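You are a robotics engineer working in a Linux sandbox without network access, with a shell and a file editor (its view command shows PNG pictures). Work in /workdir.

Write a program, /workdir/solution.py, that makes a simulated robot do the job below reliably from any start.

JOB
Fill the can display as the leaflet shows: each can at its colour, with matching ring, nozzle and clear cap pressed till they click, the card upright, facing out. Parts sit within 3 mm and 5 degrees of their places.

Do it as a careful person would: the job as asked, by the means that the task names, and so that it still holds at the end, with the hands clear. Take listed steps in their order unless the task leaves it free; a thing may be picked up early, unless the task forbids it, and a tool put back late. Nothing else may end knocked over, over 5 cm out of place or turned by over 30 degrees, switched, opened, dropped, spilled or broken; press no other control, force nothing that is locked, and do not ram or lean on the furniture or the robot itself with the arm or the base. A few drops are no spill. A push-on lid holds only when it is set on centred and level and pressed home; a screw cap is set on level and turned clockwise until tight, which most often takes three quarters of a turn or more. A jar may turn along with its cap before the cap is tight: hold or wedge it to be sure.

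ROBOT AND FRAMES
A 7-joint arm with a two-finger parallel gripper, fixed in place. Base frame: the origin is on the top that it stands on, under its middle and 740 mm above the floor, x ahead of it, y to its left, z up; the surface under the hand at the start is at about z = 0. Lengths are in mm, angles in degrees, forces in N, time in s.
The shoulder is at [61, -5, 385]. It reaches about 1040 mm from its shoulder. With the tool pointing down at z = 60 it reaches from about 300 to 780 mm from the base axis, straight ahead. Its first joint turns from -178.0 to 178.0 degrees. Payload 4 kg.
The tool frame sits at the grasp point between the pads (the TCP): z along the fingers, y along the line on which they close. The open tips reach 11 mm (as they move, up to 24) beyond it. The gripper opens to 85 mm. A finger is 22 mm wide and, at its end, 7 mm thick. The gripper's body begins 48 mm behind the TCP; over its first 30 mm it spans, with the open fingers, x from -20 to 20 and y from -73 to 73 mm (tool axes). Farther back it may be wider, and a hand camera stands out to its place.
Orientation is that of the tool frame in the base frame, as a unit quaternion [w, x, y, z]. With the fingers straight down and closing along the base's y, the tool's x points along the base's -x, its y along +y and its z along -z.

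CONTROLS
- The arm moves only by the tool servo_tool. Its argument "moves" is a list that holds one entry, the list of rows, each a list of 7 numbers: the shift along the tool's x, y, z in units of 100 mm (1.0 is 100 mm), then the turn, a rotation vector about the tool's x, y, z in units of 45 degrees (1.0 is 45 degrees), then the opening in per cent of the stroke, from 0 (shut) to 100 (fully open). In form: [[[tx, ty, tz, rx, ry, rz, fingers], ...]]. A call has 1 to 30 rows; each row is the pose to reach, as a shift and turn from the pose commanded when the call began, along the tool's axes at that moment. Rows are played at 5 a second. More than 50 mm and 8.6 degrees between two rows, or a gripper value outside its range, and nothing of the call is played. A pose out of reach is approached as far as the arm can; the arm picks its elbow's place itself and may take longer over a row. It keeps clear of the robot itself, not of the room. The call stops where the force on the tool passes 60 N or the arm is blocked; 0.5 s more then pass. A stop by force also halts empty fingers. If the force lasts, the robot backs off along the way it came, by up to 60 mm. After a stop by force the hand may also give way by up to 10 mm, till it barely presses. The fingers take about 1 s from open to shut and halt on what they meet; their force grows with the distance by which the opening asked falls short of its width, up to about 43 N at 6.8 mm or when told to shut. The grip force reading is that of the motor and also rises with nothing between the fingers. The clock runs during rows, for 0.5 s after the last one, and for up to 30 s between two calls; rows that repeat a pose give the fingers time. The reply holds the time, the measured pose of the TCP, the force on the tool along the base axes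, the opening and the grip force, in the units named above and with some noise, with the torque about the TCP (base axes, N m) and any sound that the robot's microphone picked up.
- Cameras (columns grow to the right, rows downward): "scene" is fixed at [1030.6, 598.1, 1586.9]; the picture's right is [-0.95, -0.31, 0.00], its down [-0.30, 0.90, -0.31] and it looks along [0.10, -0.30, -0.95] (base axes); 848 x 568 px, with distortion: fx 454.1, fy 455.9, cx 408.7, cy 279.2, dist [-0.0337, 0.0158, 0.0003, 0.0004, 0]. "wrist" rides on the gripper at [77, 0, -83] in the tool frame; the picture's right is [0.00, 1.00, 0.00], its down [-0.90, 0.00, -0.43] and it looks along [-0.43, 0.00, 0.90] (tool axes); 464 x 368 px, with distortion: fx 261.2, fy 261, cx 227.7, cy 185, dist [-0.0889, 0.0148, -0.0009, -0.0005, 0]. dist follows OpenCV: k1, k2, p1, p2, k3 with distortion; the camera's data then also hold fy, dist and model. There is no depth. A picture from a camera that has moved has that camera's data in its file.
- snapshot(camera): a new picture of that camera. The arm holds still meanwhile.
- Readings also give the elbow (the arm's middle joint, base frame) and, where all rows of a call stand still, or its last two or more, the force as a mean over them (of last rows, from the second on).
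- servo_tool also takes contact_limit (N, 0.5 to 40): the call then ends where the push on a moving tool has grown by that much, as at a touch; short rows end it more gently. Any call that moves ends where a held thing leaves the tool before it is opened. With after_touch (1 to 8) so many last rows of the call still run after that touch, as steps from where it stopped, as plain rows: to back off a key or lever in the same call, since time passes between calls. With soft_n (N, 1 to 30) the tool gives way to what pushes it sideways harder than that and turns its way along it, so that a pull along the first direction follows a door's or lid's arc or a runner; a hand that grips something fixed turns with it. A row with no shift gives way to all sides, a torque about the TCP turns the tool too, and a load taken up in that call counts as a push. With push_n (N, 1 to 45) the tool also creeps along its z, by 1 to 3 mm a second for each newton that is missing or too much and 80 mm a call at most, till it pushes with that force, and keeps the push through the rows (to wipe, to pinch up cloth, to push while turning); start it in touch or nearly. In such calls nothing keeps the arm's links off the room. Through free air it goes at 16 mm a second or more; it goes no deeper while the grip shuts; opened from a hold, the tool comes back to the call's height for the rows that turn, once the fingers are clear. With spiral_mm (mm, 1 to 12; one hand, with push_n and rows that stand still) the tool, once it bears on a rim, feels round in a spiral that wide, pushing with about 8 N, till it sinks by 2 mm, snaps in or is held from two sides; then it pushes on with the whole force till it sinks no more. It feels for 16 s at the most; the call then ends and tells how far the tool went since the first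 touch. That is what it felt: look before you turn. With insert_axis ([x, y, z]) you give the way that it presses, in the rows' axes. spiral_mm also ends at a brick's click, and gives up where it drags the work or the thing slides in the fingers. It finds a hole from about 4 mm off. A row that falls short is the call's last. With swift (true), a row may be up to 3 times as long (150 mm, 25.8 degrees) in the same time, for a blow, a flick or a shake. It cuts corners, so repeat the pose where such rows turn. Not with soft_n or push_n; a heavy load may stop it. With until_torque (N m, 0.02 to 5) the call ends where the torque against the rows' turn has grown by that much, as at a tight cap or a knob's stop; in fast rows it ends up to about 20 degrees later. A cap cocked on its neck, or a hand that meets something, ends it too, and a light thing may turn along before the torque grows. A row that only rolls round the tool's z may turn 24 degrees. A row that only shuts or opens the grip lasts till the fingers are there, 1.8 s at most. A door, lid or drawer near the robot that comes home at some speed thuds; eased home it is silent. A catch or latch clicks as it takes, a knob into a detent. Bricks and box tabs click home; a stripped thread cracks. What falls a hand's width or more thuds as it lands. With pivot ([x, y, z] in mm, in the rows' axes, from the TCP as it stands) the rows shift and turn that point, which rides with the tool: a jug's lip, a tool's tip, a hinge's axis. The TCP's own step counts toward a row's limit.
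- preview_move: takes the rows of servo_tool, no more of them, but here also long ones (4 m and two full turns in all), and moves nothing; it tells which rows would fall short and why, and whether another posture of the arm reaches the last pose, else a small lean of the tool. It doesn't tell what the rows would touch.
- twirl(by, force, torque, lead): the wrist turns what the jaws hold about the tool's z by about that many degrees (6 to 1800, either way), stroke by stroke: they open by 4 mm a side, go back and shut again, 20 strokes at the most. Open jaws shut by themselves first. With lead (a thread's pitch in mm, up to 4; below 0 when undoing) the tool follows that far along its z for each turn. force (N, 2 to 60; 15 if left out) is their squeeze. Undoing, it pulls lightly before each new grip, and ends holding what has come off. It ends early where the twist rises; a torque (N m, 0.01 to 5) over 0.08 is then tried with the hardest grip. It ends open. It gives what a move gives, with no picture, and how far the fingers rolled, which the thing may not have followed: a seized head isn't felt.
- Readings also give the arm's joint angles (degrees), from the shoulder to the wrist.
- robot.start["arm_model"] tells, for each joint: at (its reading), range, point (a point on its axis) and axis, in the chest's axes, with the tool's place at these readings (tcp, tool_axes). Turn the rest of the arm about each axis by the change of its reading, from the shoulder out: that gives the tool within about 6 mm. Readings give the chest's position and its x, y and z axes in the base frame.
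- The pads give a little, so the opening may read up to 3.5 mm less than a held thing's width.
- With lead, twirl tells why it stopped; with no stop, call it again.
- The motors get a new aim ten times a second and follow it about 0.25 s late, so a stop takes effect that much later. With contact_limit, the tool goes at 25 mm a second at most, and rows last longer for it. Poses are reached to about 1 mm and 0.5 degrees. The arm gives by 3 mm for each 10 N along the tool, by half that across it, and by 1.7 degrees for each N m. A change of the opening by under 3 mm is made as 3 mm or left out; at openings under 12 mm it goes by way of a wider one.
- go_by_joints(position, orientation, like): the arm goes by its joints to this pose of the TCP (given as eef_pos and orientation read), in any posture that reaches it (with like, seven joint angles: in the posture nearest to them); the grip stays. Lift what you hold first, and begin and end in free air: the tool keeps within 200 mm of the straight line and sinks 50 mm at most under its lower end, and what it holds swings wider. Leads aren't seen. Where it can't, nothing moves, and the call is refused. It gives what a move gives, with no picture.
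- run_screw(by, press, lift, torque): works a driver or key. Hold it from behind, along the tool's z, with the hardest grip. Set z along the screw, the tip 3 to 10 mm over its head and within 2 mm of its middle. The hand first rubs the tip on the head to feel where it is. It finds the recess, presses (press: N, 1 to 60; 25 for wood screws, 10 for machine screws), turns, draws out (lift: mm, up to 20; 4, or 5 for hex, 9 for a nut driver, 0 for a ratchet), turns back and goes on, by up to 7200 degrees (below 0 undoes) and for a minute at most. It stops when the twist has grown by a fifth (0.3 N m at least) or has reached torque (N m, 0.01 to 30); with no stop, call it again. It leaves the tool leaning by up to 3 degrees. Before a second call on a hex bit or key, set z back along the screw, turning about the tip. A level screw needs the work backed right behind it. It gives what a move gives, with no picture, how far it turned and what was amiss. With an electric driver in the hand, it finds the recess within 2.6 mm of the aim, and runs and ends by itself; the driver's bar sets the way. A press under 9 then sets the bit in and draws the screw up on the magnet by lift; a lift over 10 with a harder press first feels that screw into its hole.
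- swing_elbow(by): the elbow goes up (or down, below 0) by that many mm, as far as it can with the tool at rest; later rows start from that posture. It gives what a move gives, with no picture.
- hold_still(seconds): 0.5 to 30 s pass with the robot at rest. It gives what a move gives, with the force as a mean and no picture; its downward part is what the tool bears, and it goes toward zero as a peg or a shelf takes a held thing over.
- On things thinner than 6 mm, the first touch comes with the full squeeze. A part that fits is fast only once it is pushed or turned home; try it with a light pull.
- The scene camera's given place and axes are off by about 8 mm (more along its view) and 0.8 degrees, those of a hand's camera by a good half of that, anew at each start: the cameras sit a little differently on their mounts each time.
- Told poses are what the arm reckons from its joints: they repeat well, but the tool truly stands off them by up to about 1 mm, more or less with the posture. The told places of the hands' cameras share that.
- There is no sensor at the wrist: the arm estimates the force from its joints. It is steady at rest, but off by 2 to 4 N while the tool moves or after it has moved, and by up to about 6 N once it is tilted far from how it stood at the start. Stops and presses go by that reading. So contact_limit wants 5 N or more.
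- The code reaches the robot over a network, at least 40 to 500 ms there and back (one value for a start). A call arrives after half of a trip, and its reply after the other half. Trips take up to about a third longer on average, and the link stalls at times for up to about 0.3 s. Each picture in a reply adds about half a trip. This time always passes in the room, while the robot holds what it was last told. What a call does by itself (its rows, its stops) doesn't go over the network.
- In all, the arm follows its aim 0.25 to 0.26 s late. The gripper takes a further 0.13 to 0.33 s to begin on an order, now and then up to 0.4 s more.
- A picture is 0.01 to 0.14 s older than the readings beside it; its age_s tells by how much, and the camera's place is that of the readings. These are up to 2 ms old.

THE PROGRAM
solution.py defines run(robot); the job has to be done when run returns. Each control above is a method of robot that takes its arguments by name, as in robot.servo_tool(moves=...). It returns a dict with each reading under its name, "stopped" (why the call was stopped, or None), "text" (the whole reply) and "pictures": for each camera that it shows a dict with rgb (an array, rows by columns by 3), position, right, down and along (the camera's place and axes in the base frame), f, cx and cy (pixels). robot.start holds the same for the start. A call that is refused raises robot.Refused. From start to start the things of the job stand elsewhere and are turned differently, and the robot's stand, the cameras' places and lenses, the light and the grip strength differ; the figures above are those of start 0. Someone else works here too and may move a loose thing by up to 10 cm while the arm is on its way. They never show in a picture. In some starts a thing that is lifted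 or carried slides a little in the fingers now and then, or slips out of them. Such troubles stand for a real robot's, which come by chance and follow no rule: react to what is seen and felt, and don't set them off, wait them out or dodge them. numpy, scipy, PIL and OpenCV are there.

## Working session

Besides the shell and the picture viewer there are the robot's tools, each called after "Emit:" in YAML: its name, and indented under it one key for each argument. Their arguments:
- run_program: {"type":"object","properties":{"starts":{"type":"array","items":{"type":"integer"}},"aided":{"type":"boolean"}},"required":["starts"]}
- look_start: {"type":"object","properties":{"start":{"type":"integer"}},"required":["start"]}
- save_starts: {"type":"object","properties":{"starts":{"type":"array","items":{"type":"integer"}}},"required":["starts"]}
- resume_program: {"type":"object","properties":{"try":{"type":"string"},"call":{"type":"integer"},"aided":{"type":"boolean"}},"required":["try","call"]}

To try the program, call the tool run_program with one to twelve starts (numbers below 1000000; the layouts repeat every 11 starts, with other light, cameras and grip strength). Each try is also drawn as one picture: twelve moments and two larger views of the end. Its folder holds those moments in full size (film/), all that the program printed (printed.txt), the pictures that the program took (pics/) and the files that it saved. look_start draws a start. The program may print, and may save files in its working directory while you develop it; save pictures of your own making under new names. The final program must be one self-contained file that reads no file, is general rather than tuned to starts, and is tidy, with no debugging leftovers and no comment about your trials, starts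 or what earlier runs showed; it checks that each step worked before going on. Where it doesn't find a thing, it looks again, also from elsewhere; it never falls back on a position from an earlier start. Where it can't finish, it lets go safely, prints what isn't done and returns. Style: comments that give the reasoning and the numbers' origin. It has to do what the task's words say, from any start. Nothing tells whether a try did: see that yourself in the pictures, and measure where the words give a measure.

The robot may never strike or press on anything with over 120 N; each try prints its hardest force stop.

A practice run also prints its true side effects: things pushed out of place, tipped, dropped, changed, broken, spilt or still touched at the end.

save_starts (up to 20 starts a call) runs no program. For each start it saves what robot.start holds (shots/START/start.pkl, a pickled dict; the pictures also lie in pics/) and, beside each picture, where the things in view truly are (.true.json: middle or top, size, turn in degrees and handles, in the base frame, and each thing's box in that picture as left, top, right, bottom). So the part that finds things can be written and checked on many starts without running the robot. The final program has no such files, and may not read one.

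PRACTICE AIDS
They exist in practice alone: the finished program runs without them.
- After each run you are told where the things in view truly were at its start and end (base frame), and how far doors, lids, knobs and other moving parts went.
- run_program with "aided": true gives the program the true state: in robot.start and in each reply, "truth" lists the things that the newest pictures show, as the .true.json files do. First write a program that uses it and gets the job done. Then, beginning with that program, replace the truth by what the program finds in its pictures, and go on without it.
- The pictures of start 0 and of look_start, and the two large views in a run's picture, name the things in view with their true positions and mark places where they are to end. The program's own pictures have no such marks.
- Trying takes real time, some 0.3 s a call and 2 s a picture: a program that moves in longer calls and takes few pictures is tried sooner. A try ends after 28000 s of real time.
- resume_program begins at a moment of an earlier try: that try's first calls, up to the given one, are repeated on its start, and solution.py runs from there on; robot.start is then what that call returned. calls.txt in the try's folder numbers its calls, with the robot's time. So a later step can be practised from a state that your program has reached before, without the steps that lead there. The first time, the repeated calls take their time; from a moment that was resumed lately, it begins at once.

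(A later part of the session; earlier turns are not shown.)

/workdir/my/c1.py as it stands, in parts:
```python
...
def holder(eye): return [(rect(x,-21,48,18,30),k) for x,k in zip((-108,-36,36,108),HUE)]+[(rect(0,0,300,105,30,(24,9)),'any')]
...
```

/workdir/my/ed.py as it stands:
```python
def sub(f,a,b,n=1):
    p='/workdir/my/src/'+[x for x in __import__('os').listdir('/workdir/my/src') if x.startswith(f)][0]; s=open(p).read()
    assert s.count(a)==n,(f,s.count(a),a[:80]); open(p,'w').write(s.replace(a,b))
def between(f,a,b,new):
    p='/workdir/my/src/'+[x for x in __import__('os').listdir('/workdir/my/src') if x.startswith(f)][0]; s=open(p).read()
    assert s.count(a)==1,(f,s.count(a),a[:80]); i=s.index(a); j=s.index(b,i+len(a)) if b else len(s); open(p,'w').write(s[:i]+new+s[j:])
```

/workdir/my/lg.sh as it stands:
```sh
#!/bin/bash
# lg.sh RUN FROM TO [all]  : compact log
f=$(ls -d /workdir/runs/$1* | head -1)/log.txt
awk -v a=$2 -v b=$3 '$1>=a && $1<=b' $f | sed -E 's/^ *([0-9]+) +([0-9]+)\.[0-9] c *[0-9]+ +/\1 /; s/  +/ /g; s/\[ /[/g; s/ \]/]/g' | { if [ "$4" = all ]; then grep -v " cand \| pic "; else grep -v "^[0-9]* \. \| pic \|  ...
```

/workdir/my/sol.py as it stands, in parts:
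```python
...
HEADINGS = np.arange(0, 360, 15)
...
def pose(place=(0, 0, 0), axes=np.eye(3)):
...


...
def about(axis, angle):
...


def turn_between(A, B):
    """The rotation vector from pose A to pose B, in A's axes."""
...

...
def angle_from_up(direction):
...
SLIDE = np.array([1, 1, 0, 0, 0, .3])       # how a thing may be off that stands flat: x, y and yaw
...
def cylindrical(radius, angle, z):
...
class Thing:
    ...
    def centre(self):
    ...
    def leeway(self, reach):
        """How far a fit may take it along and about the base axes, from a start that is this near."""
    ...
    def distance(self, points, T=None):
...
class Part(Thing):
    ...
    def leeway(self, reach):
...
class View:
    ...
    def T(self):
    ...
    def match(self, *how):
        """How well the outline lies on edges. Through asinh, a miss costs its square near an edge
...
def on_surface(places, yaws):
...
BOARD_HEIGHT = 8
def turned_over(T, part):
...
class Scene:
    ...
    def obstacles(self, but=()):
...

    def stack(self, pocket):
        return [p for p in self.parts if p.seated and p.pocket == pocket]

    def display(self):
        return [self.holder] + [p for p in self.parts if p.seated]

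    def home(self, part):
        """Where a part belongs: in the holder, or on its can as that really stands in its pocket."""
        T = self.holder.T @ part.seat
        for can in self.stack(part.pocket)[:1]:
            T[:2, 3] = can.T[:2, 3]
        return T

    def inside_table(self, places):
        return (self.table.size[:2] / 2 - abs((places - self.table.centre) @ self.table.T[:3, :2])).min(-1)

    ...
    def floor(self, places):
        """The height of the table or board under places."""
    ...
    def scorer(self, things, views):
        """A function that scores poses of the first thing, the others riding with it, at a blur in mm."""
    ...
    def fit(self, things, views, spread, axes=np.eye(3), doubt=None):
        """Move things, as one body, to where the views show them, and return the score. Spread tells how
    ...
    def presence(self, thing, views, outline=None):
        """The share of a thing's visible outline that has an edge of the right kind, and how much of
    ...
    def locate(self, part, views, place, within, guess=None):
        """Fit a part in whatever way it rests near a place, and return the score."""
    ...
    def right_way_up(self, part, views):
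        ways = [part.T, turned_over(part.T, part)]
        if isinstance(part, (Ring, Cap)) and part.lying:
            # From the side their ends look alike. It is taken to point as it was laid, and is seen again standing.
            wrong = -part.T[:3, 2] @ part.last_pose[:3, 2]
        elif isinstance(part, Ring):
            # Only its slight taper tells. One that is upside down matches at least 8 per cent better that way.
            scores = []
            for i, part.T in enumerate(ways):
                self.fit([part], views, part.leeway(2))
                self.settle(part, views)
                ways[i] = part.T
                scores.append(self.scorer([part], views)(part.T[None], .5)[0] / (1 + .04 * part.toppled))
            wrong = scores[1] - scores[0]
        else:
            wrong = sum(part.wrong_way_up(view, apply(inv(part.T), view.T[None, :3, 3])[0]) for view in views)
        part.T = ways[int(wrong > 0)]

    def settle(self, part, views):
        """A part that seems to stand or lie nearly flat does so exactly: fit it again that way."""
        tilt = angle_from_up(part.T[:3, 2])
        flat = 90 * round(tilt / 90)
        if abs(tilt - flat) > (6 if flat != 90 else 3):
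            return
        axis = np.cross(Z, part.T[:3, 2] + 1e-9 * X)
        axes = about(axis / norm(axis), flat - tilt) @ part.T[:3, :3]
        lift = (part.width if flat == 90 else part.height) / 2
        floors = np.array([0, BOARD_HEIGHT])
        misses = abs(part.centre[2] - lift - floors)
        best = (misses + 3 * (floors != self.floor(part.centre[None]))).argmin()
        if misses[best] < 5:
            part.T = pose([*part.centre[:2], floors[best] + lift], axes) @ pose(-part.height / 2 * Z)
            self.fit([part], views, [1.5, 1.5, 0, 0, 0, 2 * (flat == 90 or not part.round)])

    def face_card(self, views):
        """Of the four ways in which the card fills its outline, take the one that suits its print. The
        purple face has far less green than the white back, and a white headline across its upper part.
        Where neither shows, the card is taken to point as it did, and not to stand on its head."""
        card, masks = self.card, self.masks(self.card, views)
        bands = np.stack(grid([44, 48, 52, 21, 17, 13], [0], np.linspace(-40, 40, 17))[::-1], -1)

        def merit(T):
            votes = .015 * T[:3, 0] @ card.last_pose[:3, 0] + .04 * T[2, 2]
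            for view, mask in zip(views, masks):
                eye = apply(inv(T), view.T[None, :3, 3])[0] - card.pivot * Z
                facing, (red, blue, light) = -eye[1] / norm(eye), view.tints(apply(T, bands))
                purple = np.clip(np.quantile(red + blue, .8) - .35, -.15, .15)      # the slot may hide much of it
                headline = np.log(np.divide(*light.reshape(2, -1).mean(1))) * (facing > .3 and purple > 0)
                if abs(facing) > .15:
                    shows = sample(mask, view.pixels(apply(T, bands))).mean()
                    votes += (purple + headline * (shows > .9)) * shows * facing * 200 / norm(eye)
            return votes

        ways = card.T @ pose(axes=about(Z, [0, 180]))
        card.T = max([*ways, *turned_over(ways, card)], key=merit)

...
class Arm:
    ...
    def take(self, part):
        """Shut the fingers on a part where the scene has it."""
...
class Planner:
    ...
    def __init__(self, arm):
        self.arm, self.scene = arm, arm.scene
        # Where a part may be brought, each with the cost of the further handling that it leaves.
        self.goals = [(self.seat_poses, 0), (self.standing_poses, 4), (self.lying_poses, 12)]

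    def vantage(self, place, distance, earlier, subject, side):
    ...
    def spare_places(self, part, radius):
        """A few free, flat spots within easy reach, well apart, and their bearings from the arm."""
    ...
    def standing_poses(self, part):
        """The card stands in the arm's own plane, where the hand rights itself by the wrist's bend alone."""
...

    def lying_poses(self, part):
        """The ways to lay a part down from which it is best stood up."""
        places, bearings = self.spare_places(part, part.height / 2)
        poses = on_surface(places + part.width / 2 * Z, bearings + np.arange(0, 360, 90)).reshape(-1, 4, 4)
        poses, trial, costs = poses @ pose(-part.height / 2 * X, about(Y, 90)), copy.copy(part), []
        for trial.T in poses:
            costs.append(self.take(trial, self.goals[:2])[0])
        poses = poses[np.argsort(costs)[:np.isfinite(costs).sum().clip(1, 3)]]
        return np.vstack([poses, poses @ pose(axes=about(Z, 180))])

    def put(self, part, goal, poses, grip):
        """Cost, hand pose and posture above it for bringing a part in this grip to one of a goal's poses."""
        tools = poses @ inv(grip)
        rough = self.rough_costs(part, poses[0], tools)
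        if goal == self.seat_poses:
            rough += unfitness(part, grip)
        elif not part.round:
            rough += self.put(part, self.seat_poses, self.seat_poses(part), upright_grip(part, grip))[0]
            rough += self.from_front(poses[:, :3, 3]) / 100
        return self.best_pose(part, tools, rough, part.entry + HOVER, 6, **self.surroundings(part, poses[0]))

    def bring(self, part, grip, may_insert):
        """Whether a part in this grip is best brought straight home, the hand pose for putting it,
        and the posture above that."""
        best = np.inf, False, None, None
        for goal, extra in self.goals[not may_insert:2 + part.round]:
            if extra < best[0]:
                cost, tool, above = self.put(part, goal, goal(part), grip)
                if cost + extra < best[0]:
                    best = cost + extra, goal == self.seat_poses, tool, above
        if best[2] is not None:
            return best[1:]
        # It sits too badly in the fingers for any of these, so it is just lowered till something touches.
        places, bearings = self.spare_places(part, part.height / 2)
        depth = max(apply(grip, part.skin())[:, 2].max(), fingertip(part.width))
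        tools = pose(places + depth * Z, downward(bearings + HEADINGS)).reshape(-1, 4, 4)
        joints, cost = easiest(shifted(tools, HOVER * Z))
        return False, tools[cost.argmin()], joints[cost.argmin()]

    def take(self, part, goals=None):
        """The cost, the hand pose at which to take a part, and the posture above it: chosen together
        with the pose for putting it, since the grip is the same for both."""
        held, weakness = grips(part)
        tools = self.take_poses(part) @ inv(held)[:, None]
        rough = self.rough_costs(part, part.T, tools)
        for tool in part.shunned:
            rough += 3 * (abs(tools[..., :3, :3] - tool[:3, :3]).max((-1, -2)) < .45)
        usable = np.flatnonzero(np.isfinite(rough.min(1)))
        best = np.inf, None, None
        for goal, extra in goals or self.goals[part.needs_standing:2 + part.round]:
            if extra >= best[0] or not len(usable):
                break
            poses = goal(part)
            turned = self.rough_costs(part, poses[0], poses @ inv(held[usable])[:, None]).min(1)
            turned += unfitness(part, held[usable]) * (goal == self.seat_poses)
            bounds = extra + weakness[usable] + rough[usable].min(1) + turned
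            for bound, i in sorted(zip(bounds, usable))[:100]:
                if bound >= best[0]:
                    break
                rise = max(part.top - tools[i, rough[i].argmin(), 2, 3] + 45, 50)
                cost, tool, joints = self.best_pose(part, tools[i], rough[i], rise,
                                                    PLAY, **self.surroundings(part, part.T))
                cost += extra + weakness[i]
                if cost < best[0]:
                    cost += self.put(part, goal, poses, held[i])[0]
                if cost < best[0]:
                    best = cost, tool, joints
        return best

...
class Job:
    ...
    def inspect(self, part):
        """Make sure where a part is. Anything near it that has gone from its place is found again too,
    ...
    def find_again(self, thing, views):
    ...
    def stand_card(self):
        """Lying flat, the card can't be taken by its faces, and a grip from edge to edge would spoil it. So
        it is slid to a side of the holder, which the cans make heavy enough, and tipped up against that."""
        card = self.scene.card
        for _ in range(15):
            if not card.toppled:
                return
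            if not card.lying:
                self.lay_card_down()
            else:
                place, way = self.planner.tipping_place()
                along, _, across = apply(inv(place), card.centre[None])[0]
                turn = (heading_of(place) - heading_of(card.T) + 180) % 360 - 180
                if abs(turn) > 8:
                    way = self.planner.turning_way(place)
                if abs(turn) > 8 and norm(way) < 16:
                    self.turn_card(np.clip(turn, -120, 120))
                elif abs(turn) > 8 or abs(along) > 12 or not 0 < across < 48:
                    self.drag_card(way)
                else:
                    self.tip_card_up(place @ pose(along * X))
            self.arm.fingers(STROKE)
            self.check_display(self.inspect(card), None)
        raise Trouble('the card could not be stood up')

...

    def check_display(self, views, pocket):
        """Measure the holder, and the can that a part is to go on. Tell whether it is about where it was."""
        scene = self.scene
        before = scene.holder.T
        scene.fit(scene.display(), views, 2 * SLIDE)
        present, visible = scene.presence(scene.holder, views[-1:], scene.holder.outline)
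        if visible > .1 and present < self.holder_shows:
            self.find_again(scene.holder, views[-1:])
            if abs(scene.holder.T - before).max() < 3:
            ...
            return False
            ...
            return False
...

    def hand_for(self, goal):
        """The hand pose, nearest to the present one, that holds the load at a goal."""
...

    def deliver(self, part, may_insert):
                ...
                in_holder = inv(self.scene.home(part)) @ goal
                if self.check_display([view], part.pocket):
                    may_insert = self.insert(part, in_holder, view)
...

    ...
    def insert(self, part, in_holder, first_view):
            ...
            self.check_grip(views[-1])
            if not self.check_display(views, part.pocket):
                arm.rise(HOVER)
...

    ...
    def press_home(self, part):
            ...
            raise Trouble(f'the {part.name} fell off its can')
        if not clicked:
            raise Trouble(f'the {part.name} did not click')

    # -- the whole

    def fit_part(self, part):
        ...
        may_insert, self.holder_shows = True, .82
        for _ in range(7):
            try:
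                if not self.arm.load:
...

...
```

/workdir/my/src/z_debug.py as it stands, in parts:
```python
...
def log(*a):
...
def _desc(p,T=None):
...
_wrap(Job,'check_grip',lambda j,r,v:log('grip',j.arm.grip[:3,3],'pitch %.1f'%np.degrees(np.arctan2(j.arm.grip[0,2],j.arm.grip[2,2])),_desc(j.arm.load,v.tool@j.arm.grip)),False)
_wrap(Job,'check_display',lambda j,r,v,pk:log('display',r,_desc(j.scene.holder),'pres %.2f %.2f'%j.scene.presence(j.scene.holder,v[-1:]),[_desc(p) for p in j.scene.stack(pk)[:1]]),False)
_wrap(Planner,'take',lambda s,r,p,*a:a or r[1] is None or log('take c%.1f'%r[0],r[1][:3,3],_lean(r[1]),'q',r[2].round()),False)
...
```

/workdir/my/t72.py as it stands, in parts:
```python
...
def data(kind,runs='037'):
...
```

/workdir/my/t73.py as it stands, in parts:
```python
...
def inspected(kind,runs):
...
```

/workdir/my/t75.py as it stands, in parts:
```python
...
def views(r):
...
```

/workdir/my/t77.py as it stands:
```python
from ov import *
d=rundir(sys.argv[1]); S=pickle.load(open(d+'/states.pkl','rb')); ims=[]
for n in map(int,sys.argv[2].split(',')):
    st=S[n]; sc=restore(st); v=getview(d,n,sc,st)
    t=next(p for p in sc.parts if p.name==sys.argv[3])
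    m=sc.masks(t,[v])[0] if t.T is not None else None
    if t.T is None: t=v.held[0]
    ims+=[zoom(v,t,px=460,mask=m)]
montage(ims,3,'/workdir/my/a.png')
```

```bash
cd /workdir/my; cat > e36.py <<'E'
from ed import *
between('e',"    def stack(self","    def display(","")
between('e',"    def home(self","    def inside_table(",'''    def home(self, part):
        """The cans stand within 0.7 mm of their pockets' middles, which is closer than they can be measured."""
        return self.holder.T @ part.seat

''')
between('h',"    def check_display(","    def hand_for(",'''    def check_display(self, views):
        """Measure the holder, and tell whether it is about where it was."""
        scene = self.scene
        before = scene.holder.T
        scene.fit(scene.display(), views, 2 * SLIDE)
        present, visible = scene.presence(scene.holder, views[-1:], scene.holder.outline)
        if visible > .1 and present < self.holder_shows:
            self.find_again(scene.holder, views[-1:])
            if abs(scene.holder.T - before).max() < 3:
                self.holder_shows = present - .1        # a false alarm
            return False
        return abs(scene.holder.T - before)[:3, 3].max() < 8 and norm(turn_between(before, scene.holder.T)) < 3

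''')
sub('h',"self.check_display(self.inspect(card), None)","self.check_display(self.inspect(card))")
sub('h',"self.check_display([view], part.pocket)","self.check_display([view])")
sub('h',"self.check_display(views, part.pocket)","self.check_display(views)",2)
sub('z_debug',"lambda j,r,v,pk:log('display',r,_desc(j.scene.holder),'pres %.2f %.2f'%j.scene.presence(j.scene.holder,v[-1:]),[_desc(p) for p in j.scene.stack(pk)[:1]])","lambda j,r,v:log('display',r,_desc(j.scene.holder),'pres %.2f %.2f'%j.scene.presence(j.scene.holder,v[-1:]))")
E
python e36.py; grep -n "stack(" src/[a-h]*.py | grep -v "np\.\|hstack\|vstack"; g(){ W=150 ./lg.sh 038_start$1 $2 $3 | grep -v "gripfit\|display\|> inspect\|> deliver\|> pick"; }; grep -n "ARRANGE" /workdir/runs/038_start{65,67,73,75}/log.txt | cut -c1-170; g 65 150 420 | head -70
```

```text
/workdir/runs/038_start65/log.txt:334: 160  354.4 c  64  #### ARRANGE yellow ring
/workdir/runs/038_start65/log.txt:397: 214  479.4 c  67  ARRANGED yellow ring [350.8 500.3   5.5] t179 y45 ERR [ 94.8 102.3 -13.5] tilt 179/90
/workdir/runs/038_start67/log.txt:407: 190  431.2 c  78  #### ARRANGE blue ring
/workdir/runs/038_start67/log.txt:466: 240  534.5 c  80  ARRANGED blue ring [610.2 -79.6   6.4] t179 y-38 ERR [ -0.8   4.4 -13.6] tilt 179/90
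/workdir/runs/038_start73/log.txt:367: 178  376.5 c  70  #### ARRANGE yellow ring
/workdir/runs/038_start73/log.txt:409: 213  446.1 c  71  ARRANGED yellow ring [ 450.1 -199.8   19.5] t90 y63 ERR [ 0.1 -0.8  0.5] tilt 90/90
/workdir/runs/038_start73/log.txt:674: 382  738.2 c  79  #### ARRANGE nozzle
/workdir/runs/038_start73/log.txt:715: 415  811.1 c  81  ARRANGED nozzle [471.9 198.    7.4] t90 y115 ERR [  16.9 -414.    -8.6] tilt 90/0
/workdir/runs/038_start73/log.txt:982: 589 1116.7 c  91  #### ARRANGE cap
/workdir/runs/038_start73/log.txt:1038: 636 1219.0 c  93  ARRANGED cap [ 450.2 -200.1   19.5] t180 y-72 ERR [  -5.8 -893.1   -8.5] tilt 180/0
/workdir/runs/038_start75/log.txt:370: 173  427.2 c  85  #### ARRANGE yellow ring
/workdir/runs/038_start75/log.txt:428: 222  531.8 c  88  ARRANGED yellow ring [550.2 260.5   6.2] t180 y43 ERR [  1.2  -3.5 -13.8] tilt 180/90
/workdir/runs/038_start75/log.txt:843: 490  997.3 c 109  #### ARRANGE nozzle
/workdir/runs/038_start75/log.txt:883: 522 1063.7 c 110  ARRANGED nozzle [268.8 541.1   7.4] t90 y-20 ERR [-114.2  163.1   -8.6] tilt 90/0
/workdir/runs/038_start75/log.txt:1173: 711 1373.8 c 121  #### ARRANGE cap
/workdir/runs/038_start75/log.txt:1210: 741 1435.2 c 122  ARRANGED cap [271.3 539.5  23.2] t90 y-21 ERR [-120.7   68.5   -4.8] tilt 90/0
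150 bring True [388.3 -22.3 98.8] lean10 head-207 q [-7. 32. 0. 118. -5. 39. -16.]
153 grip [14.8 -0. 89.6] pitch -170.1 blue can [387. -21.6 137.2] t0 y153 ERR [-1. -0.6 0.2] tilt 0/0
153 > insert blue can
155 grip [14.8 -0. 89.6] pitch -170.1 blue can [387. -22.2 104.7] t0 y153 ERR [-1. -0.2 -0.3] tilt 0/0
157 > leave blue can True
160 #### ARRANGE yellow ring
166 = yellow ring [545.9 157.6 14.] t0 y-0 ERR [-0.1 -0.4 0.] tilt 0/0 pres [0.88, 0.96]
175 took [-10.8 -0. 25.4] pitch 130.1
179 > set_down yellow ring
193 = yellow ring [255.8 398.2 19.5] t90 y155 ERR [-0.2 0.2 0.5] tilt 90/90 pres [0.72, 0.74, 0.64, 0.91]
202 took [-0.7 0. 18.] pitch -60.1
206 REFUSED go_by_joints it found no way there; nothing moved
210 > set_down yellow ring
214 ARRANGED yellow ring [350.8 500.3 5.5] t179 y45 ERR [94.8 102.3 -13.5] tilt 179/90
214 #### PART yellow ring yellow
215 > search yellow ring
225 find ['yellow ring [351.4 500.6 6.] t0 y1 ERR [0.4 -0.4 -0.] tilt 0/180']
229 = yellow ring [351.5 499.9 6.1] t8 y1 ERR [0.5 -1.1 0.1] tilt 8/180 pres [0.66, 0.74]
229 take c0.7 [352.9 496.8 25.5] lean8 head-65 q [63. 61. 0. 71. 8. 53. 47.]
232 place yellow ring [351.3 500. 6.1] t8 y1 ERR [0.3 -1. 0.1] tilt 8/180 pres 0.67 1.00
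235 place yellow ring [351.9 499.9 6.1] t8 y0 ERR [0.9 -1.1 0.1] tilt 8/180 pres 0.75 1.00
237 took [5.8 0. 24.9] pitch 179.9
238 bring True [459. -142.2 137.4] lean0 head-192 q [-20. 30. 0. 108. -0. 42. 7.]
242 grip [5.8 0. 24.9] pitch 179.9 yellow ring [464.5 -143.2 183.9] t0 y168 ERR [-1.5 -0.2 -0.1] tilt 0/172
242 > insert yellow ring
244 grip [5.8 0. 24.9] pitch 179.9 yellow ring [464. -143.4 151.1] t0 y168 ERR [-1. 0.6 0.1] tilt 0/172
249 grip [5.8 0. 24.9] pitch 179.9 yellow ring [464.4 -143.2 151.4] t0 y168 ERR [-0.6 -0.2 0.4] tilt 0/176
254 grip [5.8 0. 24.9] pitch 179.9 yellow ring [464.8 -143.7 151.3] t0 y168 ERR [-1.2 0.3 0.3] tilt 0/176
259 grip [5.8 0. 24.9] pitch 179.9 yellow ring [464.8 -143.6 151.4] t0 y168 ERR [-1.2 0.4 0.4] tilt 0/176
264 grip [5.8 0. 24.9] pitch 179.9 yellow ring [464.8 -143.8 151.3] t0 y168 ERR [-1.2 0.2 0.3] tilt 0/176
273 pressed False
273 > leave yellow ring False
275 > press_home yellow ring
289 pressed False
291 !! TROUBLE the yellow ring did not click
296 = yellow ring [466.7 -144. 119.8] t6 y125 ERR [0.7 0. 1.8] tilt 6/180 pres [0.0, 1.0]
296 take c0.7 [470.8 -143.6 139.1] lean6 head-175 q [-21. 31. 0. 112. -5. 33. 30.]
299 place yellow ring [466.7 -144. 119.8] t6 y125 ERR [0.7 0. 1.8] tilt 6/180 pres 0.00 0.00
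302 place yellow ring [465.4 -144.7 119.8] t6 y125 ERR [-0.6 -0.7 1.8] tilt 6/180 pres 1.00 0.13
304 took [-6.4 -0. 25.3] pitch -179.8
305 bring True [471.1 -144.8 137.7] lean0 head-192 q [-19. 32. 0. 105. 0. 43. 7.]
307 grip [-6.4 -0. 25.3] pitch -179.8 yellow ring [465. -143.2 184.6] t0 y168 ERR [-1. -0.2 1.6] tilt 0/174
307 > insert yellow ring
309 grip [-6.4 -0. 25.3] pitch -179.8 yellow ring [465.7 -143.4 151.4] t0 y168 ERR [-0.3 -0.4 1.4] tilt 0/174
319 pressed False
319 > leave yellow ring False
321 > press_home yellow ring
335 pressed False
337 !! TROUBLE the yellow ring did not click
342 = yellow ring [466.4 -144.2 119.] t173 y-56 ERR [-0.6 -1.2 1.] tilt 173/180 pres [1.0, 1.0]
342 !! TROUBLE the hand finds no room to take the yellow ring
351 = yellow ring [465.5 -144.2 117.9] t176 y-50 ERR [-1.5 -1.2 -0.1] tilt 176/180 pres [1.0, 1.0, 1.0, 1.0]
351 !! TROUBLE the hand finds no room to take the yellow ring
360 = yellow ring [465.9 -143.6 117.3] t175 y-55 ERR [-1.1 -0.6 -0.7] tilt 175/180 pres [1.0, 0.0, 1.0, 1.0]
360 !! TROUBLE the hand finds no room to take the yellow ring
369 = yellow ring [465.6 -144.9 117.3] t171 y-60 ERR [-1.4 -1.9 -0.7] tilt 171/180 pres [1.0, 1.0, 1.0, 1.0]
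369 !! TROUBLE the hand finds no room to take the yellow ring
378 = yellow ring [466. -142.7 120.1] t3 y116 ERR [-1. 0.3 2.1] tilt 3/180 pres [1.0, 1.0, 1.0, 1.0]
378 take c0.5 [467. -142.7 138.9] lean3 head-184 q [-19. 34. 0. 104. 1. 45. 14.]
381 place yellow ring [465.8 -143.3 120.1] t3 y116 ERR [-1.2 -0.3 2.1] tilt 3/180 pres 1.00 0.20
384 place yellow ring [466.1 -143.9 120.1] t3 y116 ERR [-0.9 -0.9 2.1] tilt 3/180 pres 1.00 0.19
386 took [-0.4 0. 24.8] pitch 179.9
387 bring True [466.2 -143.5 137.3] lean0 head-192 q [-19. 31. 0. 106. -0. 42. 7.]
389 grip [-0.4 0. 24.8] pitch 179.9 yellow ring [466. -143.8 184.5] t0 y168 ERR [-0. 0.2 2.5] tilt 0/177
389 > insert yellow ring
391 grip [-0.4 0. 24.8] pitch 179.9 yellow ring [465.5 -143.2 151.3] t0 y168 ERR [-0.5 -0.2 2.3] tilt 0/177
400 pressed False
400 > leave yellow ring False
402 > press_home yellow ring
416 pressed False
```

```bash
cd /workdir/my; g(){ W=150 ./lg.sh 038_start$1 $2 $3 | grep -v "gripfit\|display\|> inspect\|> deliver\|> pick"; }; g 74 170 250 | tail -22; echo; g 73 589 900 | grep -v "place\|grip \|> set"; echo;  g 67 240 700 | grep -v "place\|> set" | awk '/ grip /{c++; if(c>2)next} !/ grip /{c=0} 1'
```

```text
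183 = yellow ring [323.9 -343.1 19.5] t90 y39 ERR [-0.1 -0.1 -0.5] tilt 90/90 pres [1.0, 1.0, 1.0, 1.0]
192 took [-0.6 -0. 17.9] pitch -60.1
195 REFUSED go_by_joints it found no way there; nothing moved
198 > set_down yellow ring
202 ARRANGED yellow ring [430.9 -440.4 5.7] t179 y-35 ERR [106.9 -97.4 -14.3] tilt 179/90
202 #### PART yellow ring yellow
203 > search yellow ring
211 find ['yellow ring [431.6 -440.9 6.] t0 y-2 ERR [0.6 0.1 0.] tilt 0/180']
215 = yellow ring [430.9 -440.8 6.] t180 y-179 ERR [-0.1 0.2 0.] tilt 180/180 pres [0.95, 0.99]
215 !! TROUBLE the hand finds no room to take the yellow ring
224 = yellow ring [431.5 -441.4 6.] t180 y-176 ERR [0.5 -0.4 -0.] tilt 180/180 pres [0.98, 0.95, 1.0, 1.0]
224 !! TROUBLE the hand finds no room to take the yellow ring
237 = yellow ring [431.3 -440.7 6.] t180 y-172 ERR [0.3 0.3 -0.] tilt 180/180 pres [1.0, 0.99, 1.0, 0.9]
237 !! TROUBLE the hand finds no room to take the yellow ring
247 = yellow ring [431.4 -441.3 6.] t180 y-170 ERR [0.4 -0.3 0.] tilt 180/180 pres [0.93, 0.99, 1.0, 1.0]
247 !! TROUBLE the hand finds no room to take the yellow ring

589 #### ARRANGE cap
595 = cap [118.3 640.8 19.5] t0 y-1 ERR [-135.7 -35.2 -8.5] tilt 0/0 pres [0.67, 0.81]
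601 took [-17.9 -0. 33.7] pitch 140.0
619 = cap [447.3 -198. 23.2] t90 y151 ERR [-8.7 -891. -4.8] tilt 90/0 pres [0.66, 0.86, 0.78, 0.91]
628 took [21.2 0. 3.4] pitch -60.1
636 ARRANGED cap [450.2 -200.1 19.5] t180 y-72 ERR [-5.8 -893.1 -8.5] tilt 180/0
636 #### PART cap red
637 > search cap
645 find ['cap [456. 693.3 27.5] t0 y1 ERR [-0. 0.3 -0.5] tilt 0/0', 'cap [415.1 759.5 19.5] t0 y-1 ERR [0.1 0.5 -0.5] tilt 0/0', 'cap [447.5 -200.9 1
649 = cap [449.9 -200.1 19.5] t180 y-178 ERR [-6.1 -893.1 -8.5] tilt 180/0 pres [0.57, 0.86]
649 take c15.5 [460.8 -196. 24.7] lean50 head-159 q [-10. 74. 0. 59. 23. 92. 22.]
657 took [-18.3 -0. -0.5] pitch 49.8
658 bring False [450. -200. 42.4] lean0 head-207 q [-27. 46. 0. 108. 0. 26. 0.]
671 = cap [468.6 -209.4 19.5] t180 y179 ERR [12.6 -902.4 -8.5] tilt 180/0 pres [0.8, 0.28]
671 take c15.5 [479.7 -205.9 24.7] lean50 head-162 q [-12. 78. 0. 50. 22. 98. 23.]
679 took [-18. -0. 0.1] pitch 49.9
680 bring False [450. -200. 42.9] lean0 head-207 q [-27. 45. 0. 108. 0. 26. 0.]
693 = cap [472.3 -215.5 19.5] t180 y175 ERR [16.3 -908.5 -8.5] tilt 180/0 pres [0.77, 0.32]
693 take c15.5 [483.2 -211.3 24.7] lean50 head-159 q [-11. 77. 0. 52. 24. 96. 25.]
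701 took [-18.9 0. -0.1] pitch 49.9
702 bring False [450. -200. 42.8] lean0 head-207 q [-27. 46. 0. 108. 0. 26. 0.]
715 = cap [471. -212.2 19.5] t180 y-176 ERR [15. -905.2 -8.5] tilt 180/0 pres [0.72, 0.31]
715 take c15.6 [481.3 -206.6 24.7] lean50 head-152 q [-8. 75. 0. 58. 27. 91. 26.]
723 took [-18.3 -0. -0.2] pitch 49.8
724 bring False [450. -200. 42.7] lean0 head-207 q [-27. 46. 0. 108. 0. 26. 0.]
741 = cap [474.8 -211.8 19.5] t180 y176 ERR [18.8 -904.8 -8.5] tilt 180/0 pres [0.78, 0.32, 0.49, 0.85]
741 take c15.5 [485.5 -207.2 24.7] lean50 head-157 q [-10. 77. 0. 52. 25. 95. 25.]
750 took [-18.3 0. -0.] pitch 49.9
751 bring False [450. -200. 42.8] lean0 head-207 q [-27. 45. 0. 108. 0. 26. 0.]
764 = cap [471.1 -208.9 19.5] t180 y179 ERR [15.1 -901.9 -8.5] tilt 180/0 pres [0.74, 0.3]
764 take c15.6 [481.3 -203.2 24.7] lean50 head-151 q [-8. 74. 0. 59. 27. 90. 26.]
772 took [-18.4 -0. -0.7] pitch 49.9
773 bring False [450. -200. 42.2] lean0 head-207 q [-27. 46. 0. 108. 0. 26. 0.]
790 = cap [471.6 -211.7 19.5] t180 y173 ERR [15.6 -904.7 -8.5] tilt 180/0 pres [0.74, 0.32, 0.48, 0.82]
790 take c15.6 [482.1 -206.6 24.7] lean50 head-154 q [-9. 76. 0. 55. 26. 93. 26.]
799 took [-18.6 -0. -0.3] pitch 50.1
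800 bring False [450. -200. 42.5] lean0 head-207 q [-27. 46. 0. 108. 0. 26. 0.]
807 > withdraw
808 END

240 ARRANGED blue ring [610.2 -79.6 6.4] t179 y-38 ERR [-0.8 4.4 -13.6] tilt 179/90
240 #### PART blue ring blue
241 > search blue ring
249 find ['blue ring [612. -79.4 7.4] t10 y-0 nt']
253 = blue ring [611.1 -79.6 6.] t180 y179 nt pres [1.0, 0.94]
253 take c15.2 [600.1 -74.6 24.] lean50 head-204 q [4. 62. 0. 127. -26. -57. -5.]
262 took [-1.5 0. 16.8] pitch -50.0
263 bring False [512.4 42.3 31.4] lean40 head-262 q [-18. 57. 0. 94. -44. 57. -31.]
265 REFUSED go_by_joints it found no way there; nothing moved
268 grip [-1.5 0. 16.8] pitch -50.0 blue ring [510.1 60.8 85.8] t90 y163 ERR [0.1 0.8 0.8] tilt 90/90
285 = blue ring [508. 60.3 19.5] t90 y6 ERR [-0. 0.3 -0.5] tilt 90/90 pres [0.83, 1.0, 0.98, 0.98]
285 take c7.6 [506.1 78.2 31.6] lean40 head-84 q [33. 59. 0. 93. 43. 57. 29.]
295 took [-10.5 -0. 24.9] pitch 130.0
296 bring False [598.7 -75.1 24.] lean50 head-203 q [3. 59. 0. 128. -24. -57. -4.]
300 grip [-10.5 -0. 24.9] pitch 130.0 blue ring [610. -79.8 71.6] t0 y157 ERR [-0. -0.8 -1.4] tilt 0/1
313 = blue ring [610.6 -79.1 6.] t0 y-3 ERR [-0.4 -0.1 -0.] tilt 0/0 pres [0.96, 0.99]
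313 take c0.3 [610.6 -79.1 24.8] lean0 head-192 q [-8. 56. 0. 83. 0. 41. -4.]
321 took [-0.1 -0. 25.] pitch 179.9
322 bring True [609. 170.1 137.5] lean0 head-162 q [17. 46. 0. 75. -0. 59. 1.]
325 grip [-0.1 -0. 25.] pitch 179.9 blue ring [609.2 170.6 184.2] t0 y-162 ERR [0.2 -0.4 0.2] tilt 0/0
325 > insert blue ring
327 grip [-0.1 -0. 25.] pitch 179.9 blue ring [608.5 169.6 151.1] t0 y-162 ERR [-0.5 -0.4 0.1] tilt 0/0
340 pressed True
340 > leave blue ring True
343 #### PART red ring red
350 = red ring [505.8 249.1 14.] t0 y2 ERR [-0.2 -0.9 0.] tilt 0/0 pres [0.96, 0.86]
350 take c0.4 [505.8 249.1 32.8] lean0 head-186 q [29. 51. 0. 93. 0. 35. -35.]
354 !! TROUBLE the red ring is no longer where it was
360 find ['red ring [466.2 216.6 14.] t0 y-7 ERR [0.2 -0.4 -0.] tilt 0/0']
364 = red ring [466.5 216.6 14.] t0 y1 ERR [0.5 -0.4 0.] tilt 0/0 pres [0.92, 0.94]
364 take c0.3 [466.5 216.6 32.8] lean0 head-148 q [28. 48. 0. 104. -0. 28. 4.]
373 took [0.2 -0. 24.7] pitch -179.9
374 bring True [728.3 -10. 137.2] lean0 head-176 q [-1. 60. 0. 45. 0. 75. 4.]
376 !! TROUBLE the red ring slipped out of the fingers
377 > search red ring
383 find ['red ring [548.4 110.5 8.1] t7 y1 ERR [0.4 -0.5 2.1] tilt 7/180']
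388 = red ring [548.5 109.6 11.3] t13 y4 ERR [0.5 -1.4 5.3] tilt 13/180 pres [1.0, 0.97]
388 take c1.9 [552.2 109.6 30.7] lean11 head34 q [7. 50. 0. 101. -22. 26. -133.]
399 !! TROUBLE the fingers did not close on the red ring
406 = red ring [535.4 124.4 6.] t180 y-180 nt pres [1.0, 0.99]
406 take c15.3 [524.1 128.9 24.] lean50 head-202 q [42. 62. 0. 126. -58. -54. -9.]
417 took [-1.2 -0. 17.] pitch -50.1
418 bring False [512.4 42.4 31.8] lean40 head-262 q [-18. 57. 0. 94. -44. 57. -31.]
425 grip [-2. 0. 16.] pitch -50.1 red ring [510. 60.7 86.9] t90 y2 ERR [0. 0.7 -34.1] tilt 90/90
442 = red ring [511.7 60. 19.5] t90 y-173 ERR [-0.3 -0. -0.5] tilt 90/90 pres [0.95, 1.0, 0.94, 1.0]
442 take c7.6 [509.5 77.8 31.6] lean40 head-83 q [33. 59. 0. 93. 44. 57. 30.]
451 took [-10.5 -0. 24.8] pitch 130.1
452 bring False [598.8 -75.2 24.1] lean50 head-203 q [3. 59. 0. 128. -24. -56. -4.]
457 grip [-10.5 -0. 24.8] pitch 130.1 red ring [611. -79.7 72.1] t0 y157 ERR [-0. -0.7 -0.9] tilt 0/7
470 = red ring [610.1 -78.9 6.] t0 y161 ERR [0.1 0.1 0.] tilt 0/0 pres [0.99, 1.0]
470 take c0.3 [610.1 -78.9 24.8] lean0 head-189 q [-8. 56. 0. 83. -0. 41. -1.]
478 took [-0.1 0. 24.9] pitch -179.9
479 bring True [728.5 -9.9 137.4] lean0 head-176 q [-1. 60. 0. 45. 0. 75. 4.]
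481 grip [-0.1 0. 24.9] pitch -179.9 red ring [728.7 -9.9 184.1] t0 y-176 ERR [-0.3 0.1 0.1] tilt 0/0
481 > insert red ring
483 grip [-0.1 0. 24.9] pitch -179.9 red ring [730.7 -10.7 151.7] t0 y-176 ERR [-0.3 0.3 -0.3] tilt 0/0
488 grip [-0.1 0. 24.9] pitch -179.9 red ring [731.2 -11.1 151.3] t0 y-176 ERR [0.2 -0.1 -1.7] tilt 0/21
561 bring False [510. 60. 22.8] lean0 head-172 q [8. 49. 0. 105. 0. 26. 0.]
565 !! TROUBLE the red ring slipped out of the fingers
566 > search red ring
572 find ['red ring [511.6 60.7 6.] t0 y3 ERR [-0.4 0.7 0.] tilt 0/0']
576 = red ring [511.5 60.3 6.] t0 y3 ERR [-0.5 0.3 -0.] tilt 0/0 pres [0.97, 0.99]
576 take c0.3 [511.5 60.3 24.8] lean0 head-179 q [8. 48. 0. 105. -0. 27. -6.]
584 took [-0.1 0. 24.5] pitch -179.8
585 bring True [731.1 -12.8 137.] lean0 head-176 q [-1. 61. 0. 43. 0. 76. 5.]
588 grip [-0.1 0. 24.5] pitch -179.8 red ring [730.6 -13. 184.3] t0 y-177 ERR [-0.4 0. 0.3] tilt 0/0
588 > insert red ring
590 grip [-0.1 0. 24.5] pitch -179.8 red ring [731. -11.8 151.4] t0 y-177 ERR [-0. 0.2 0.4] tilt 0/0
595 grip [-0.1 0. 24.5] pitch -179.8 red ring [730.9 -11.8 151.8] t0 y-177 ERR [-0.1 0.2 -0.2] tilt 0/14
659 bring False [610.2 -80. 24.5] lean0 head-188 q [-8. 54. 0. 82. 0. 43. -0.]
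662 grip [-0.1 0. 24.5] pitch -179.8 red ring [610.6 -79.5 71.9] t0 y172 ERR [-0.4 0.5 -0.1] tilt 0/15
666 > withdraw
667 END
```

```bash
cd /workdir/my; W=150 ./lg.sh 038_start67 388 400 all;  python t77.py 038_start67 386,388,394,398,404,406 "red ring" 2>&1 | tail -3; grep " pic " /workdir/runs/038_start67/log.txt | awk '$1>380 && $1<410{printf $1" "}'
```

```text
388 = red ring [548.5 109.6 11.3] t13 y4 ERR [0.5 -1.4 5.3] tilt 13/180 pres [1.0, 0.97]
388 take c1.9 [552.2 109.6 30.7] lean11 head34 q [7. 50. 0. 101. -22. 26. -133.]
389 . servo 2 [516.8 110.3 83.6] F [1.8 0.1 -0.1] op 54.9 g 0.1 q 
390 . go_by [517.1 109.4 283.5] F [1.7 1.3 -3.5] op 54.9 g 0.0 q [14 25 -1 99 2 51 -16] 
391 . go_by [552.5 109.2 131.] F [0.1 -0.4 -1.7] op 54.9 g 0.0 q [6 44 -1 101 -17 32 -138] 
392 . go_by [552.4 109.5 80.6] F [-0.7 1.5 -0.4] op 54.9 g 0.0 q [6 50 -1 101 -21 26 -134] 
393 place red ring [548.2 109.8 11.3] t13 y5 ERR [0.2 -1.2 5.3] tilt 13/180 pres 0.98 1.00
394 . servo 3 [552.2 109.4 81.] F [0.3 2.2 -0.5] op 54.9 g 0.1 q 
395 . servo 15 T [551.9 110. 30.5] F [-0.6 2.2 0.6] op 54.9 g 0.0 q 
396 place red ring [547.6 109.3 11.3] t13 y5 ERR [-0.4 -1.7 5.3] tilt 13/180 pres 0.92 1.00
397 . servo 3 [551.3 109.2 30.4] F [-0.4 2.8 0.1] op 54.9 g 0.1 q 
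398 . servo 2 [553.3 109.7 36.1] F [-0.7 2.6 2.] op 0.0 g 21.1 q stopped in row 2: the held thing left the tool; the commanded pose is now the measure
399 . servo 2 [553. 109.5 36.4] F [0.1 1.5 0.] op 54.9 g 0.0 q 
399 !! TROUBLE the fingers did not close on the red ring
400 . servo 3 [552.2 109.7 77.8] F [0.1 1.6 -1.1] op 54.9 g 0.0 q 
400 > pick red ring
    st=S[n]; sc=restore(st); v=getview(d,n,sc,st)
       ~^^^
KeyError: 386
381 383 385 388 393 396 403 406 
```

```bash
cd /workdir/my; python t77.py 038_start67 385,388,393,396,403,406 "red ring" 2>&1 | tail -3; cp a.png b.png; grep " pic " /workdir/runs/038_start65/log.txt | awk '$1>220 && $1<240{printf $1" "}'; python t77.py 038_start65 227,229,232 "yellow ring"
```

```text
222 225 227 229 232 235 
```

View /workdir/my/b.png

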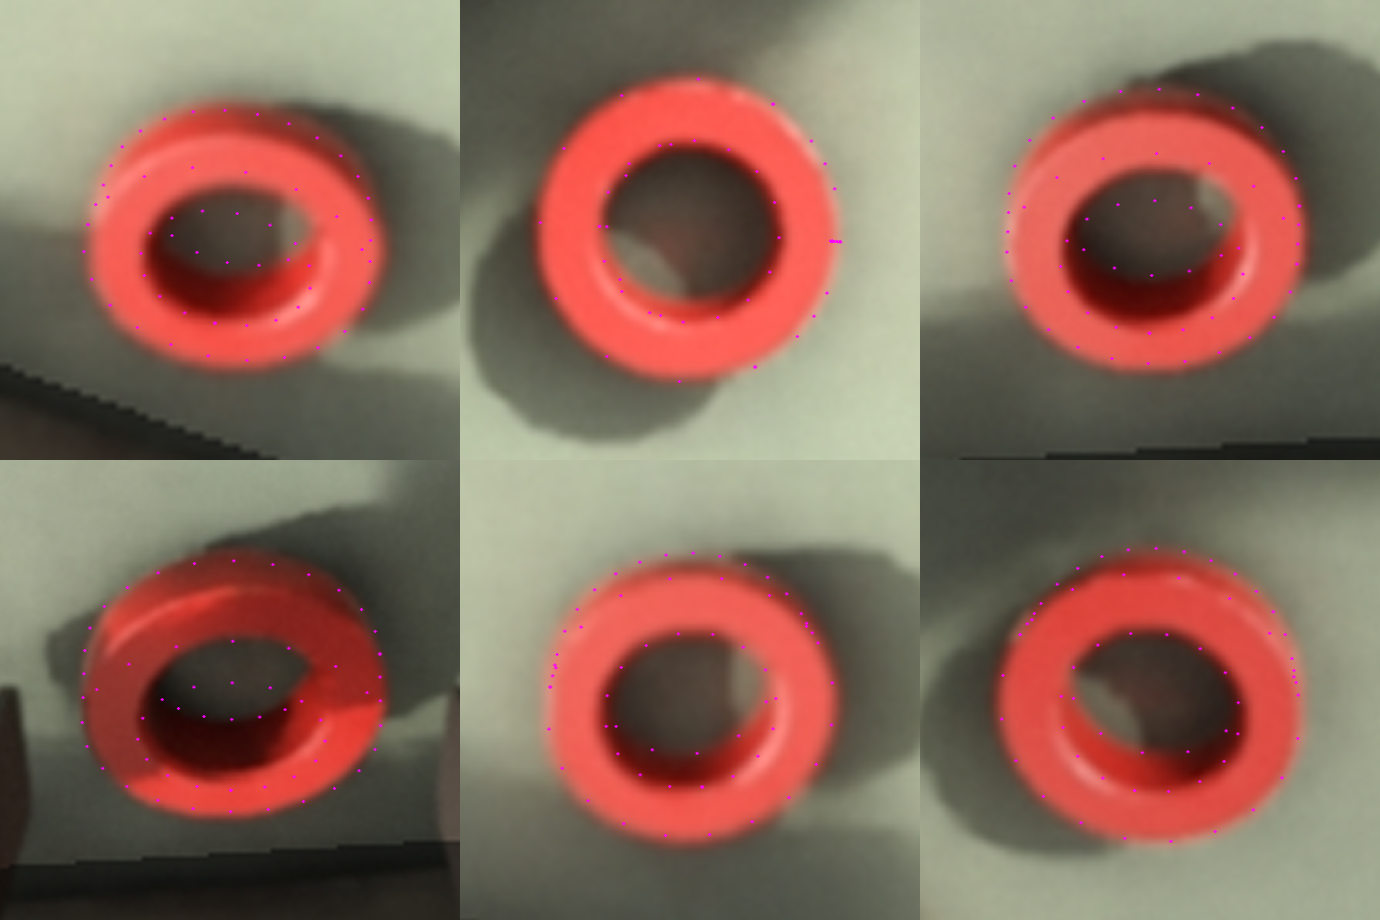

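View /workdir/my/a.png

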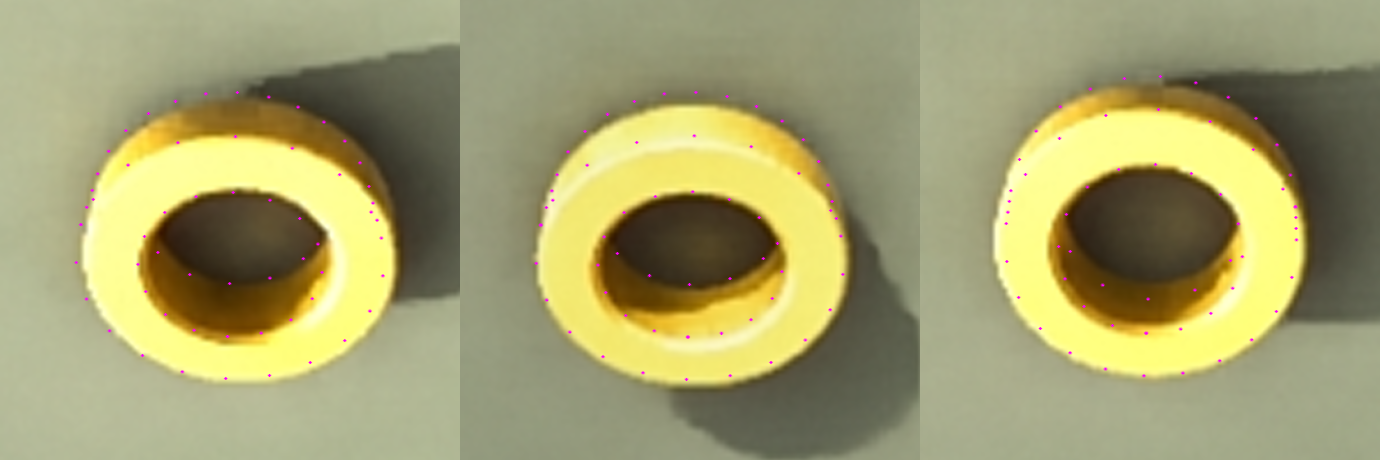

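```bash
cd /workdir/my; cat > e37.py <<'E'
from ed import *
between('e',"    def settle(","    def face_card(",'''    def settle(self, part, views):
        """A part that seems to stand or lie nearly flat does so exactly: fit it again that way. Where it has
        nothing to lean on, it does so however it seems."""
        tilt, reach = angle_from_up(part.T[:3, 2]), part.size.max() / 2 + 7
        flat = 90 * round(tilt / 90)
        under = self.floor(part.centre + cylindrical(reach, np.radians(HEADINGS), 0))
        alone = np.ptp(under) == 0 and all(t.distance(part.centre[None]) > reach for t in self.obstacles([part]))
        if abs(tilt - flat) > (30 if alone else 6 if flat != 90 else 3):
            return
        axis = np.cross(Z, part.T[:3, 2] + 1e-9 * X)
        axes = about(axis / norm(axis), flat - tilt) @ part.T[:3, :3]
        lift = (part.width if flat == 90 else part.height) / 2
        floors = np.array([0, BOARD_HEIGHT])
        misses = abs(part.centre[2] - lift - floors)
        best = (misses + (3 + 6 * alone) * (floors != self.floor(part.centre[None]))).argmin()
        if misses[best] < 5 + 4 * alone:
            part.T = pose([*part.centre[:2], floors[best] + lift], axes) @ pose(-part.height / 2 * Z)
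            self.fit([part], views, [1.5, 1.5, 0, 0, 0, 2 * (flat == 90 or not part.round)])

''')
sub('e',"""                scores.append(self.scorer([part], views)(part.T[None], .5)[0] / (1 + .04 * part.toppled))
""","""                as_before = part.T[:3, 2] @ part.last_pose[:3, 2]
                scores.append(self.scorer([part], views)(part.T[None], .5)[0] * (1 + .02 * as_before))
""")
sub('e',"# Only its slight taper tells. One that is upside down matches at least 8 per cent better that way.","# Only its slight taper tells, by about 10 per cent of the match.")
sub('h',"""        if not clicked:
            raise""","""        if not clicked:
            if isinstance(part, Ring):          # upside down it goes on just as far, but can't click
                part.T = part.last_pose = turned_over(part.T, part)
            raise""")
sub('h',"""        for _ in range(7):
            try:""","""        for _ in range(12):         # turning a part over takes up to four
            try:""")
sub('g',"""        self.goals = [(self.seat_poses, 0), (self.standing_poses, 4), (self.lying_poses, 12)]
""","""        self.goals = [(self.seat_poses, 0), (self.standing_poses, 4), (self.lying_poses, 12), (self.upturned_poses, 24)]
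""")
between('g',"    def lying_poses(","    def put(",'''    def lying_poses(self, part):
        """The ways to lay a part down from which it can be stood up."""
        places, bearings = self.spare_places(part, part.height / 2)
        poses = on_surface(places + part.width / 2 * Z, bearings + HEADINGS[::3]).reshape(-1, 4, 4)
        poses, trial, costs = poses @ pose(-part.height / 2 * X, about(Y, 90)), copy.copy(part), []
        for trial.T in poses:
            costs.append(self.take(trial, self.goals[part.snaps:2])[0])
        poses = poses[np.array(costs) <= min(costs) + 4]
        return np.vstack([poses, poses @ pose(axes=about(Z, 180))])

    def upturned_poses(self, part):
        """Still upside down, but with room round it for turning it over."""
        return turned_over(self.standing_poses(part), part) @ pose((2 * part.pivot - part.height) * Z)

''')
sub('g',"self.goals[not may_insert:2 + part.round]","self.goals[not may_insert:2 + 2 * part.round]")
sub('g',"self.goals[part.needs_standing:2 + part.round]","self.goals[part.needs_standing:2 + 2 * part.round]")
E
python e37.py; cat > t80.py <<'E'
from t73 import *
import itertools as it
kind=sys.argv[1]
for s,sc,p,vs in it.chain(data(kind),inspected(kind,'03[68]')):
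    if p.lying: continue
    vs=vs[:2]; T=p.T; p.last_pose=np.eye(4)
    p.T=turned_over(T,p) if p.toppled else T
    sc.locate(p,vs,p.centre,8+p.height/10,p.T); t0=angle_from_up(p.T[:3,2])
    start,scores,ts=p.T,[],[]
    if kind=='ring':
      for p.T in (start, turned_over(start, p)):
        sc.fit([p], vs, p.leeway(2)); sc.settle(p, vs); scores.append(sc.scorer([p], vs)(p.T[None], .5)[0]); ts.append(angle_from_up(p.T[:3,2]))
      w=np.log(scores[1]/scores[0])
    else: sc.settle(p,vs); w=0; ts=[angle_from_up(p.T[:3,2])]
    if w>-.05 and kind=='ring' or abs(ts[0]-angle_from_up(T[:3,2]))>3: print(s,p.name[0],'t%.0f/%.0f>%.0f'%(angle_from_up(T[:3,2]),t0,ts[0]),'%.0f'%(w*100),end=' | ',flush=True)
E
python t80.py cap > o1.txt & sleep 2; python t80.py ring > o2.txt; wait; cat o1.txt; echo; echo; cat o2.txt
```

```text
56 c t180/6>0 0 | 56 c t180/2>0 0 | 58 c t180/4>0 0 | 59 c t180/3>0 0 | 59 c t0/7>7 0 | 62 c t180/8>0 0 | 63 c t180/5>0 0 | 66 c t180/3>0 0 | 66 c t180/5>0 0 | 73 c t180/5>0 0 | 73 c t180/3>0 0 | 73 c t180/2>0 0 | 73 c t180/1>0 0 | 73 c t180/1>0 0 | 

56 y t180/4>0 17 | 56 g t180/5>0 22 | 58 g t180/8>0 23 | 59 y t0/4>0 -0 | 61 g t180/8>0 27 | 62 g t180/7>0 23 | 63 g t180/12>0 22 | 44 y t0/2>0 -3 | 46 y t14/14>14 -4 | 47 y t0/3>0 -4 | 48 y t0/3>0 -2 | 49 y t0/1>0 -5 | 50 g t17/18>17 -3 | 51 y t0/2>0 -4 | 51 b t0/1>0 -4 | 51 g t0/3>0 -3 | 53 b t173/7>0 24 | 64 y t0/4>0 -3 | 64 b t161/23>23 -10 | 64 g t153/27>27 9 | 65 y t180/8>0 14 | 66 y t0/2>0 -3 | 66 g t164/15>15 -10 | 67 b t0/3>0 -1 | 67 b t180/7>0 22 | 67 b t0/0>0 -5 | 67 r t180/4>0 15 | 67 r t0/1>0 -4 | 67 r t0/3>0 -1 | 68 y t165/13>14 -5 | 69 y t0/5>0 -1 | 70 y t168/9>0 8 | 70 r t180/13>13 3 | 71 y t0/2>0 -5 | 71 g t169/13>13 -7 | 72 y t180/9>0 12 | 72 y t180/3>0 8 | 72 y t177/7>0 9 | 72 y t177/8>0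 11 | 72 y t176/8>0 9 | 72 y t175/9>0 10 | 72 y t175/8>0 10 | 74 y t166/13>13 -4 | 74 y t180/7>0 16 | 74 y t177/7>0 15 | 74 y t177/6>0 14 | 74 y t178/5>0 14 | 74 y t178/2>0 9 | 74 y t178/5>0 16 | 74 y t177/4>0 8 | 75 y t180/6>0 19 | 75 y t180/1>0 10 | 75 y t180/9>0 11 | 75 y t180/7>0 13 | 75 b t157/22>22 -5 | 75 g t155/26>17 -0 | 
```

```bash
cd /workdir/my; cat > e38.py <<'E'
from ed import *
sub('e',"""                as_before = part.T[:3, 2] @ part.last_pose[:3, 2]
                scores.append(self.scorer([part], views)(part.T[None], .5)[0] * (1 + .02 * as_before))
            wrong = scores[1] - scores[0]
""","""                scores.append(self.scorer([part], views)(part.T[None], .5)[0])
            doubt = .05 if min(abs(T[2, 2]) for T in ways) > .999 else .15
            wrong = scores[1] - scores[0] * (1 + doubt * ways[0][:3, 2] @ part.last_pose[:3, 2])
""")
sub('e',"# Only its slight taper tells, by about 10 per cent of the match.","# Only its slight taper tells: by about a tenth of the match if it lies flat, and hardly if it is tilted.")
E
python e38.py; cat > t81.py <<'E'
from t73 import *
for s,sc,p,vs in inspected('ring','038_start70'):
    if p.name[0]!='r' or p.lying: continue
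    reach=26.5; under = sc.floor(p.centre + cylindrical(reach, np.radians(HEADINGS), 0))
    print(p.centre,angle_from_up(p.T[:3,2]),np.ptp(under),[(t.name,t.distance(p.centre[None])) for t in sc.obstacles([p]) if t.distance(p.centre[None])<60])
    for i in range(2):
      p.last_pose=np.eye(4); sc.locate(p,vs,p.centre,9,p.T); sc.right_way_up(p,vs); print('  ',p.centre,angle_from_up(p.T[:3,2]))
E
python t81.py
```

```text
[456.7 265.5  14. ] 0.0 8.0 [('holder', array([44.6]))]
   [456.7 265.5  14. ] 0.0
   [456.7 265.5  14. ] 0.0
[ 449.9 -460.3    6. ] 0.0 0.0 []
   [ 449.9 -460.3    6. ] 0.0
   [ 449.9 -460.3    6. ] 0.0
[454.  -28.5   6. ] 180.0 0.0 [('leaflet', array([24.1]))]
   [454.  -29.6   6.1] 12.785342126647967
   [454.  -29.6   6.2] 12.938964139218983
```

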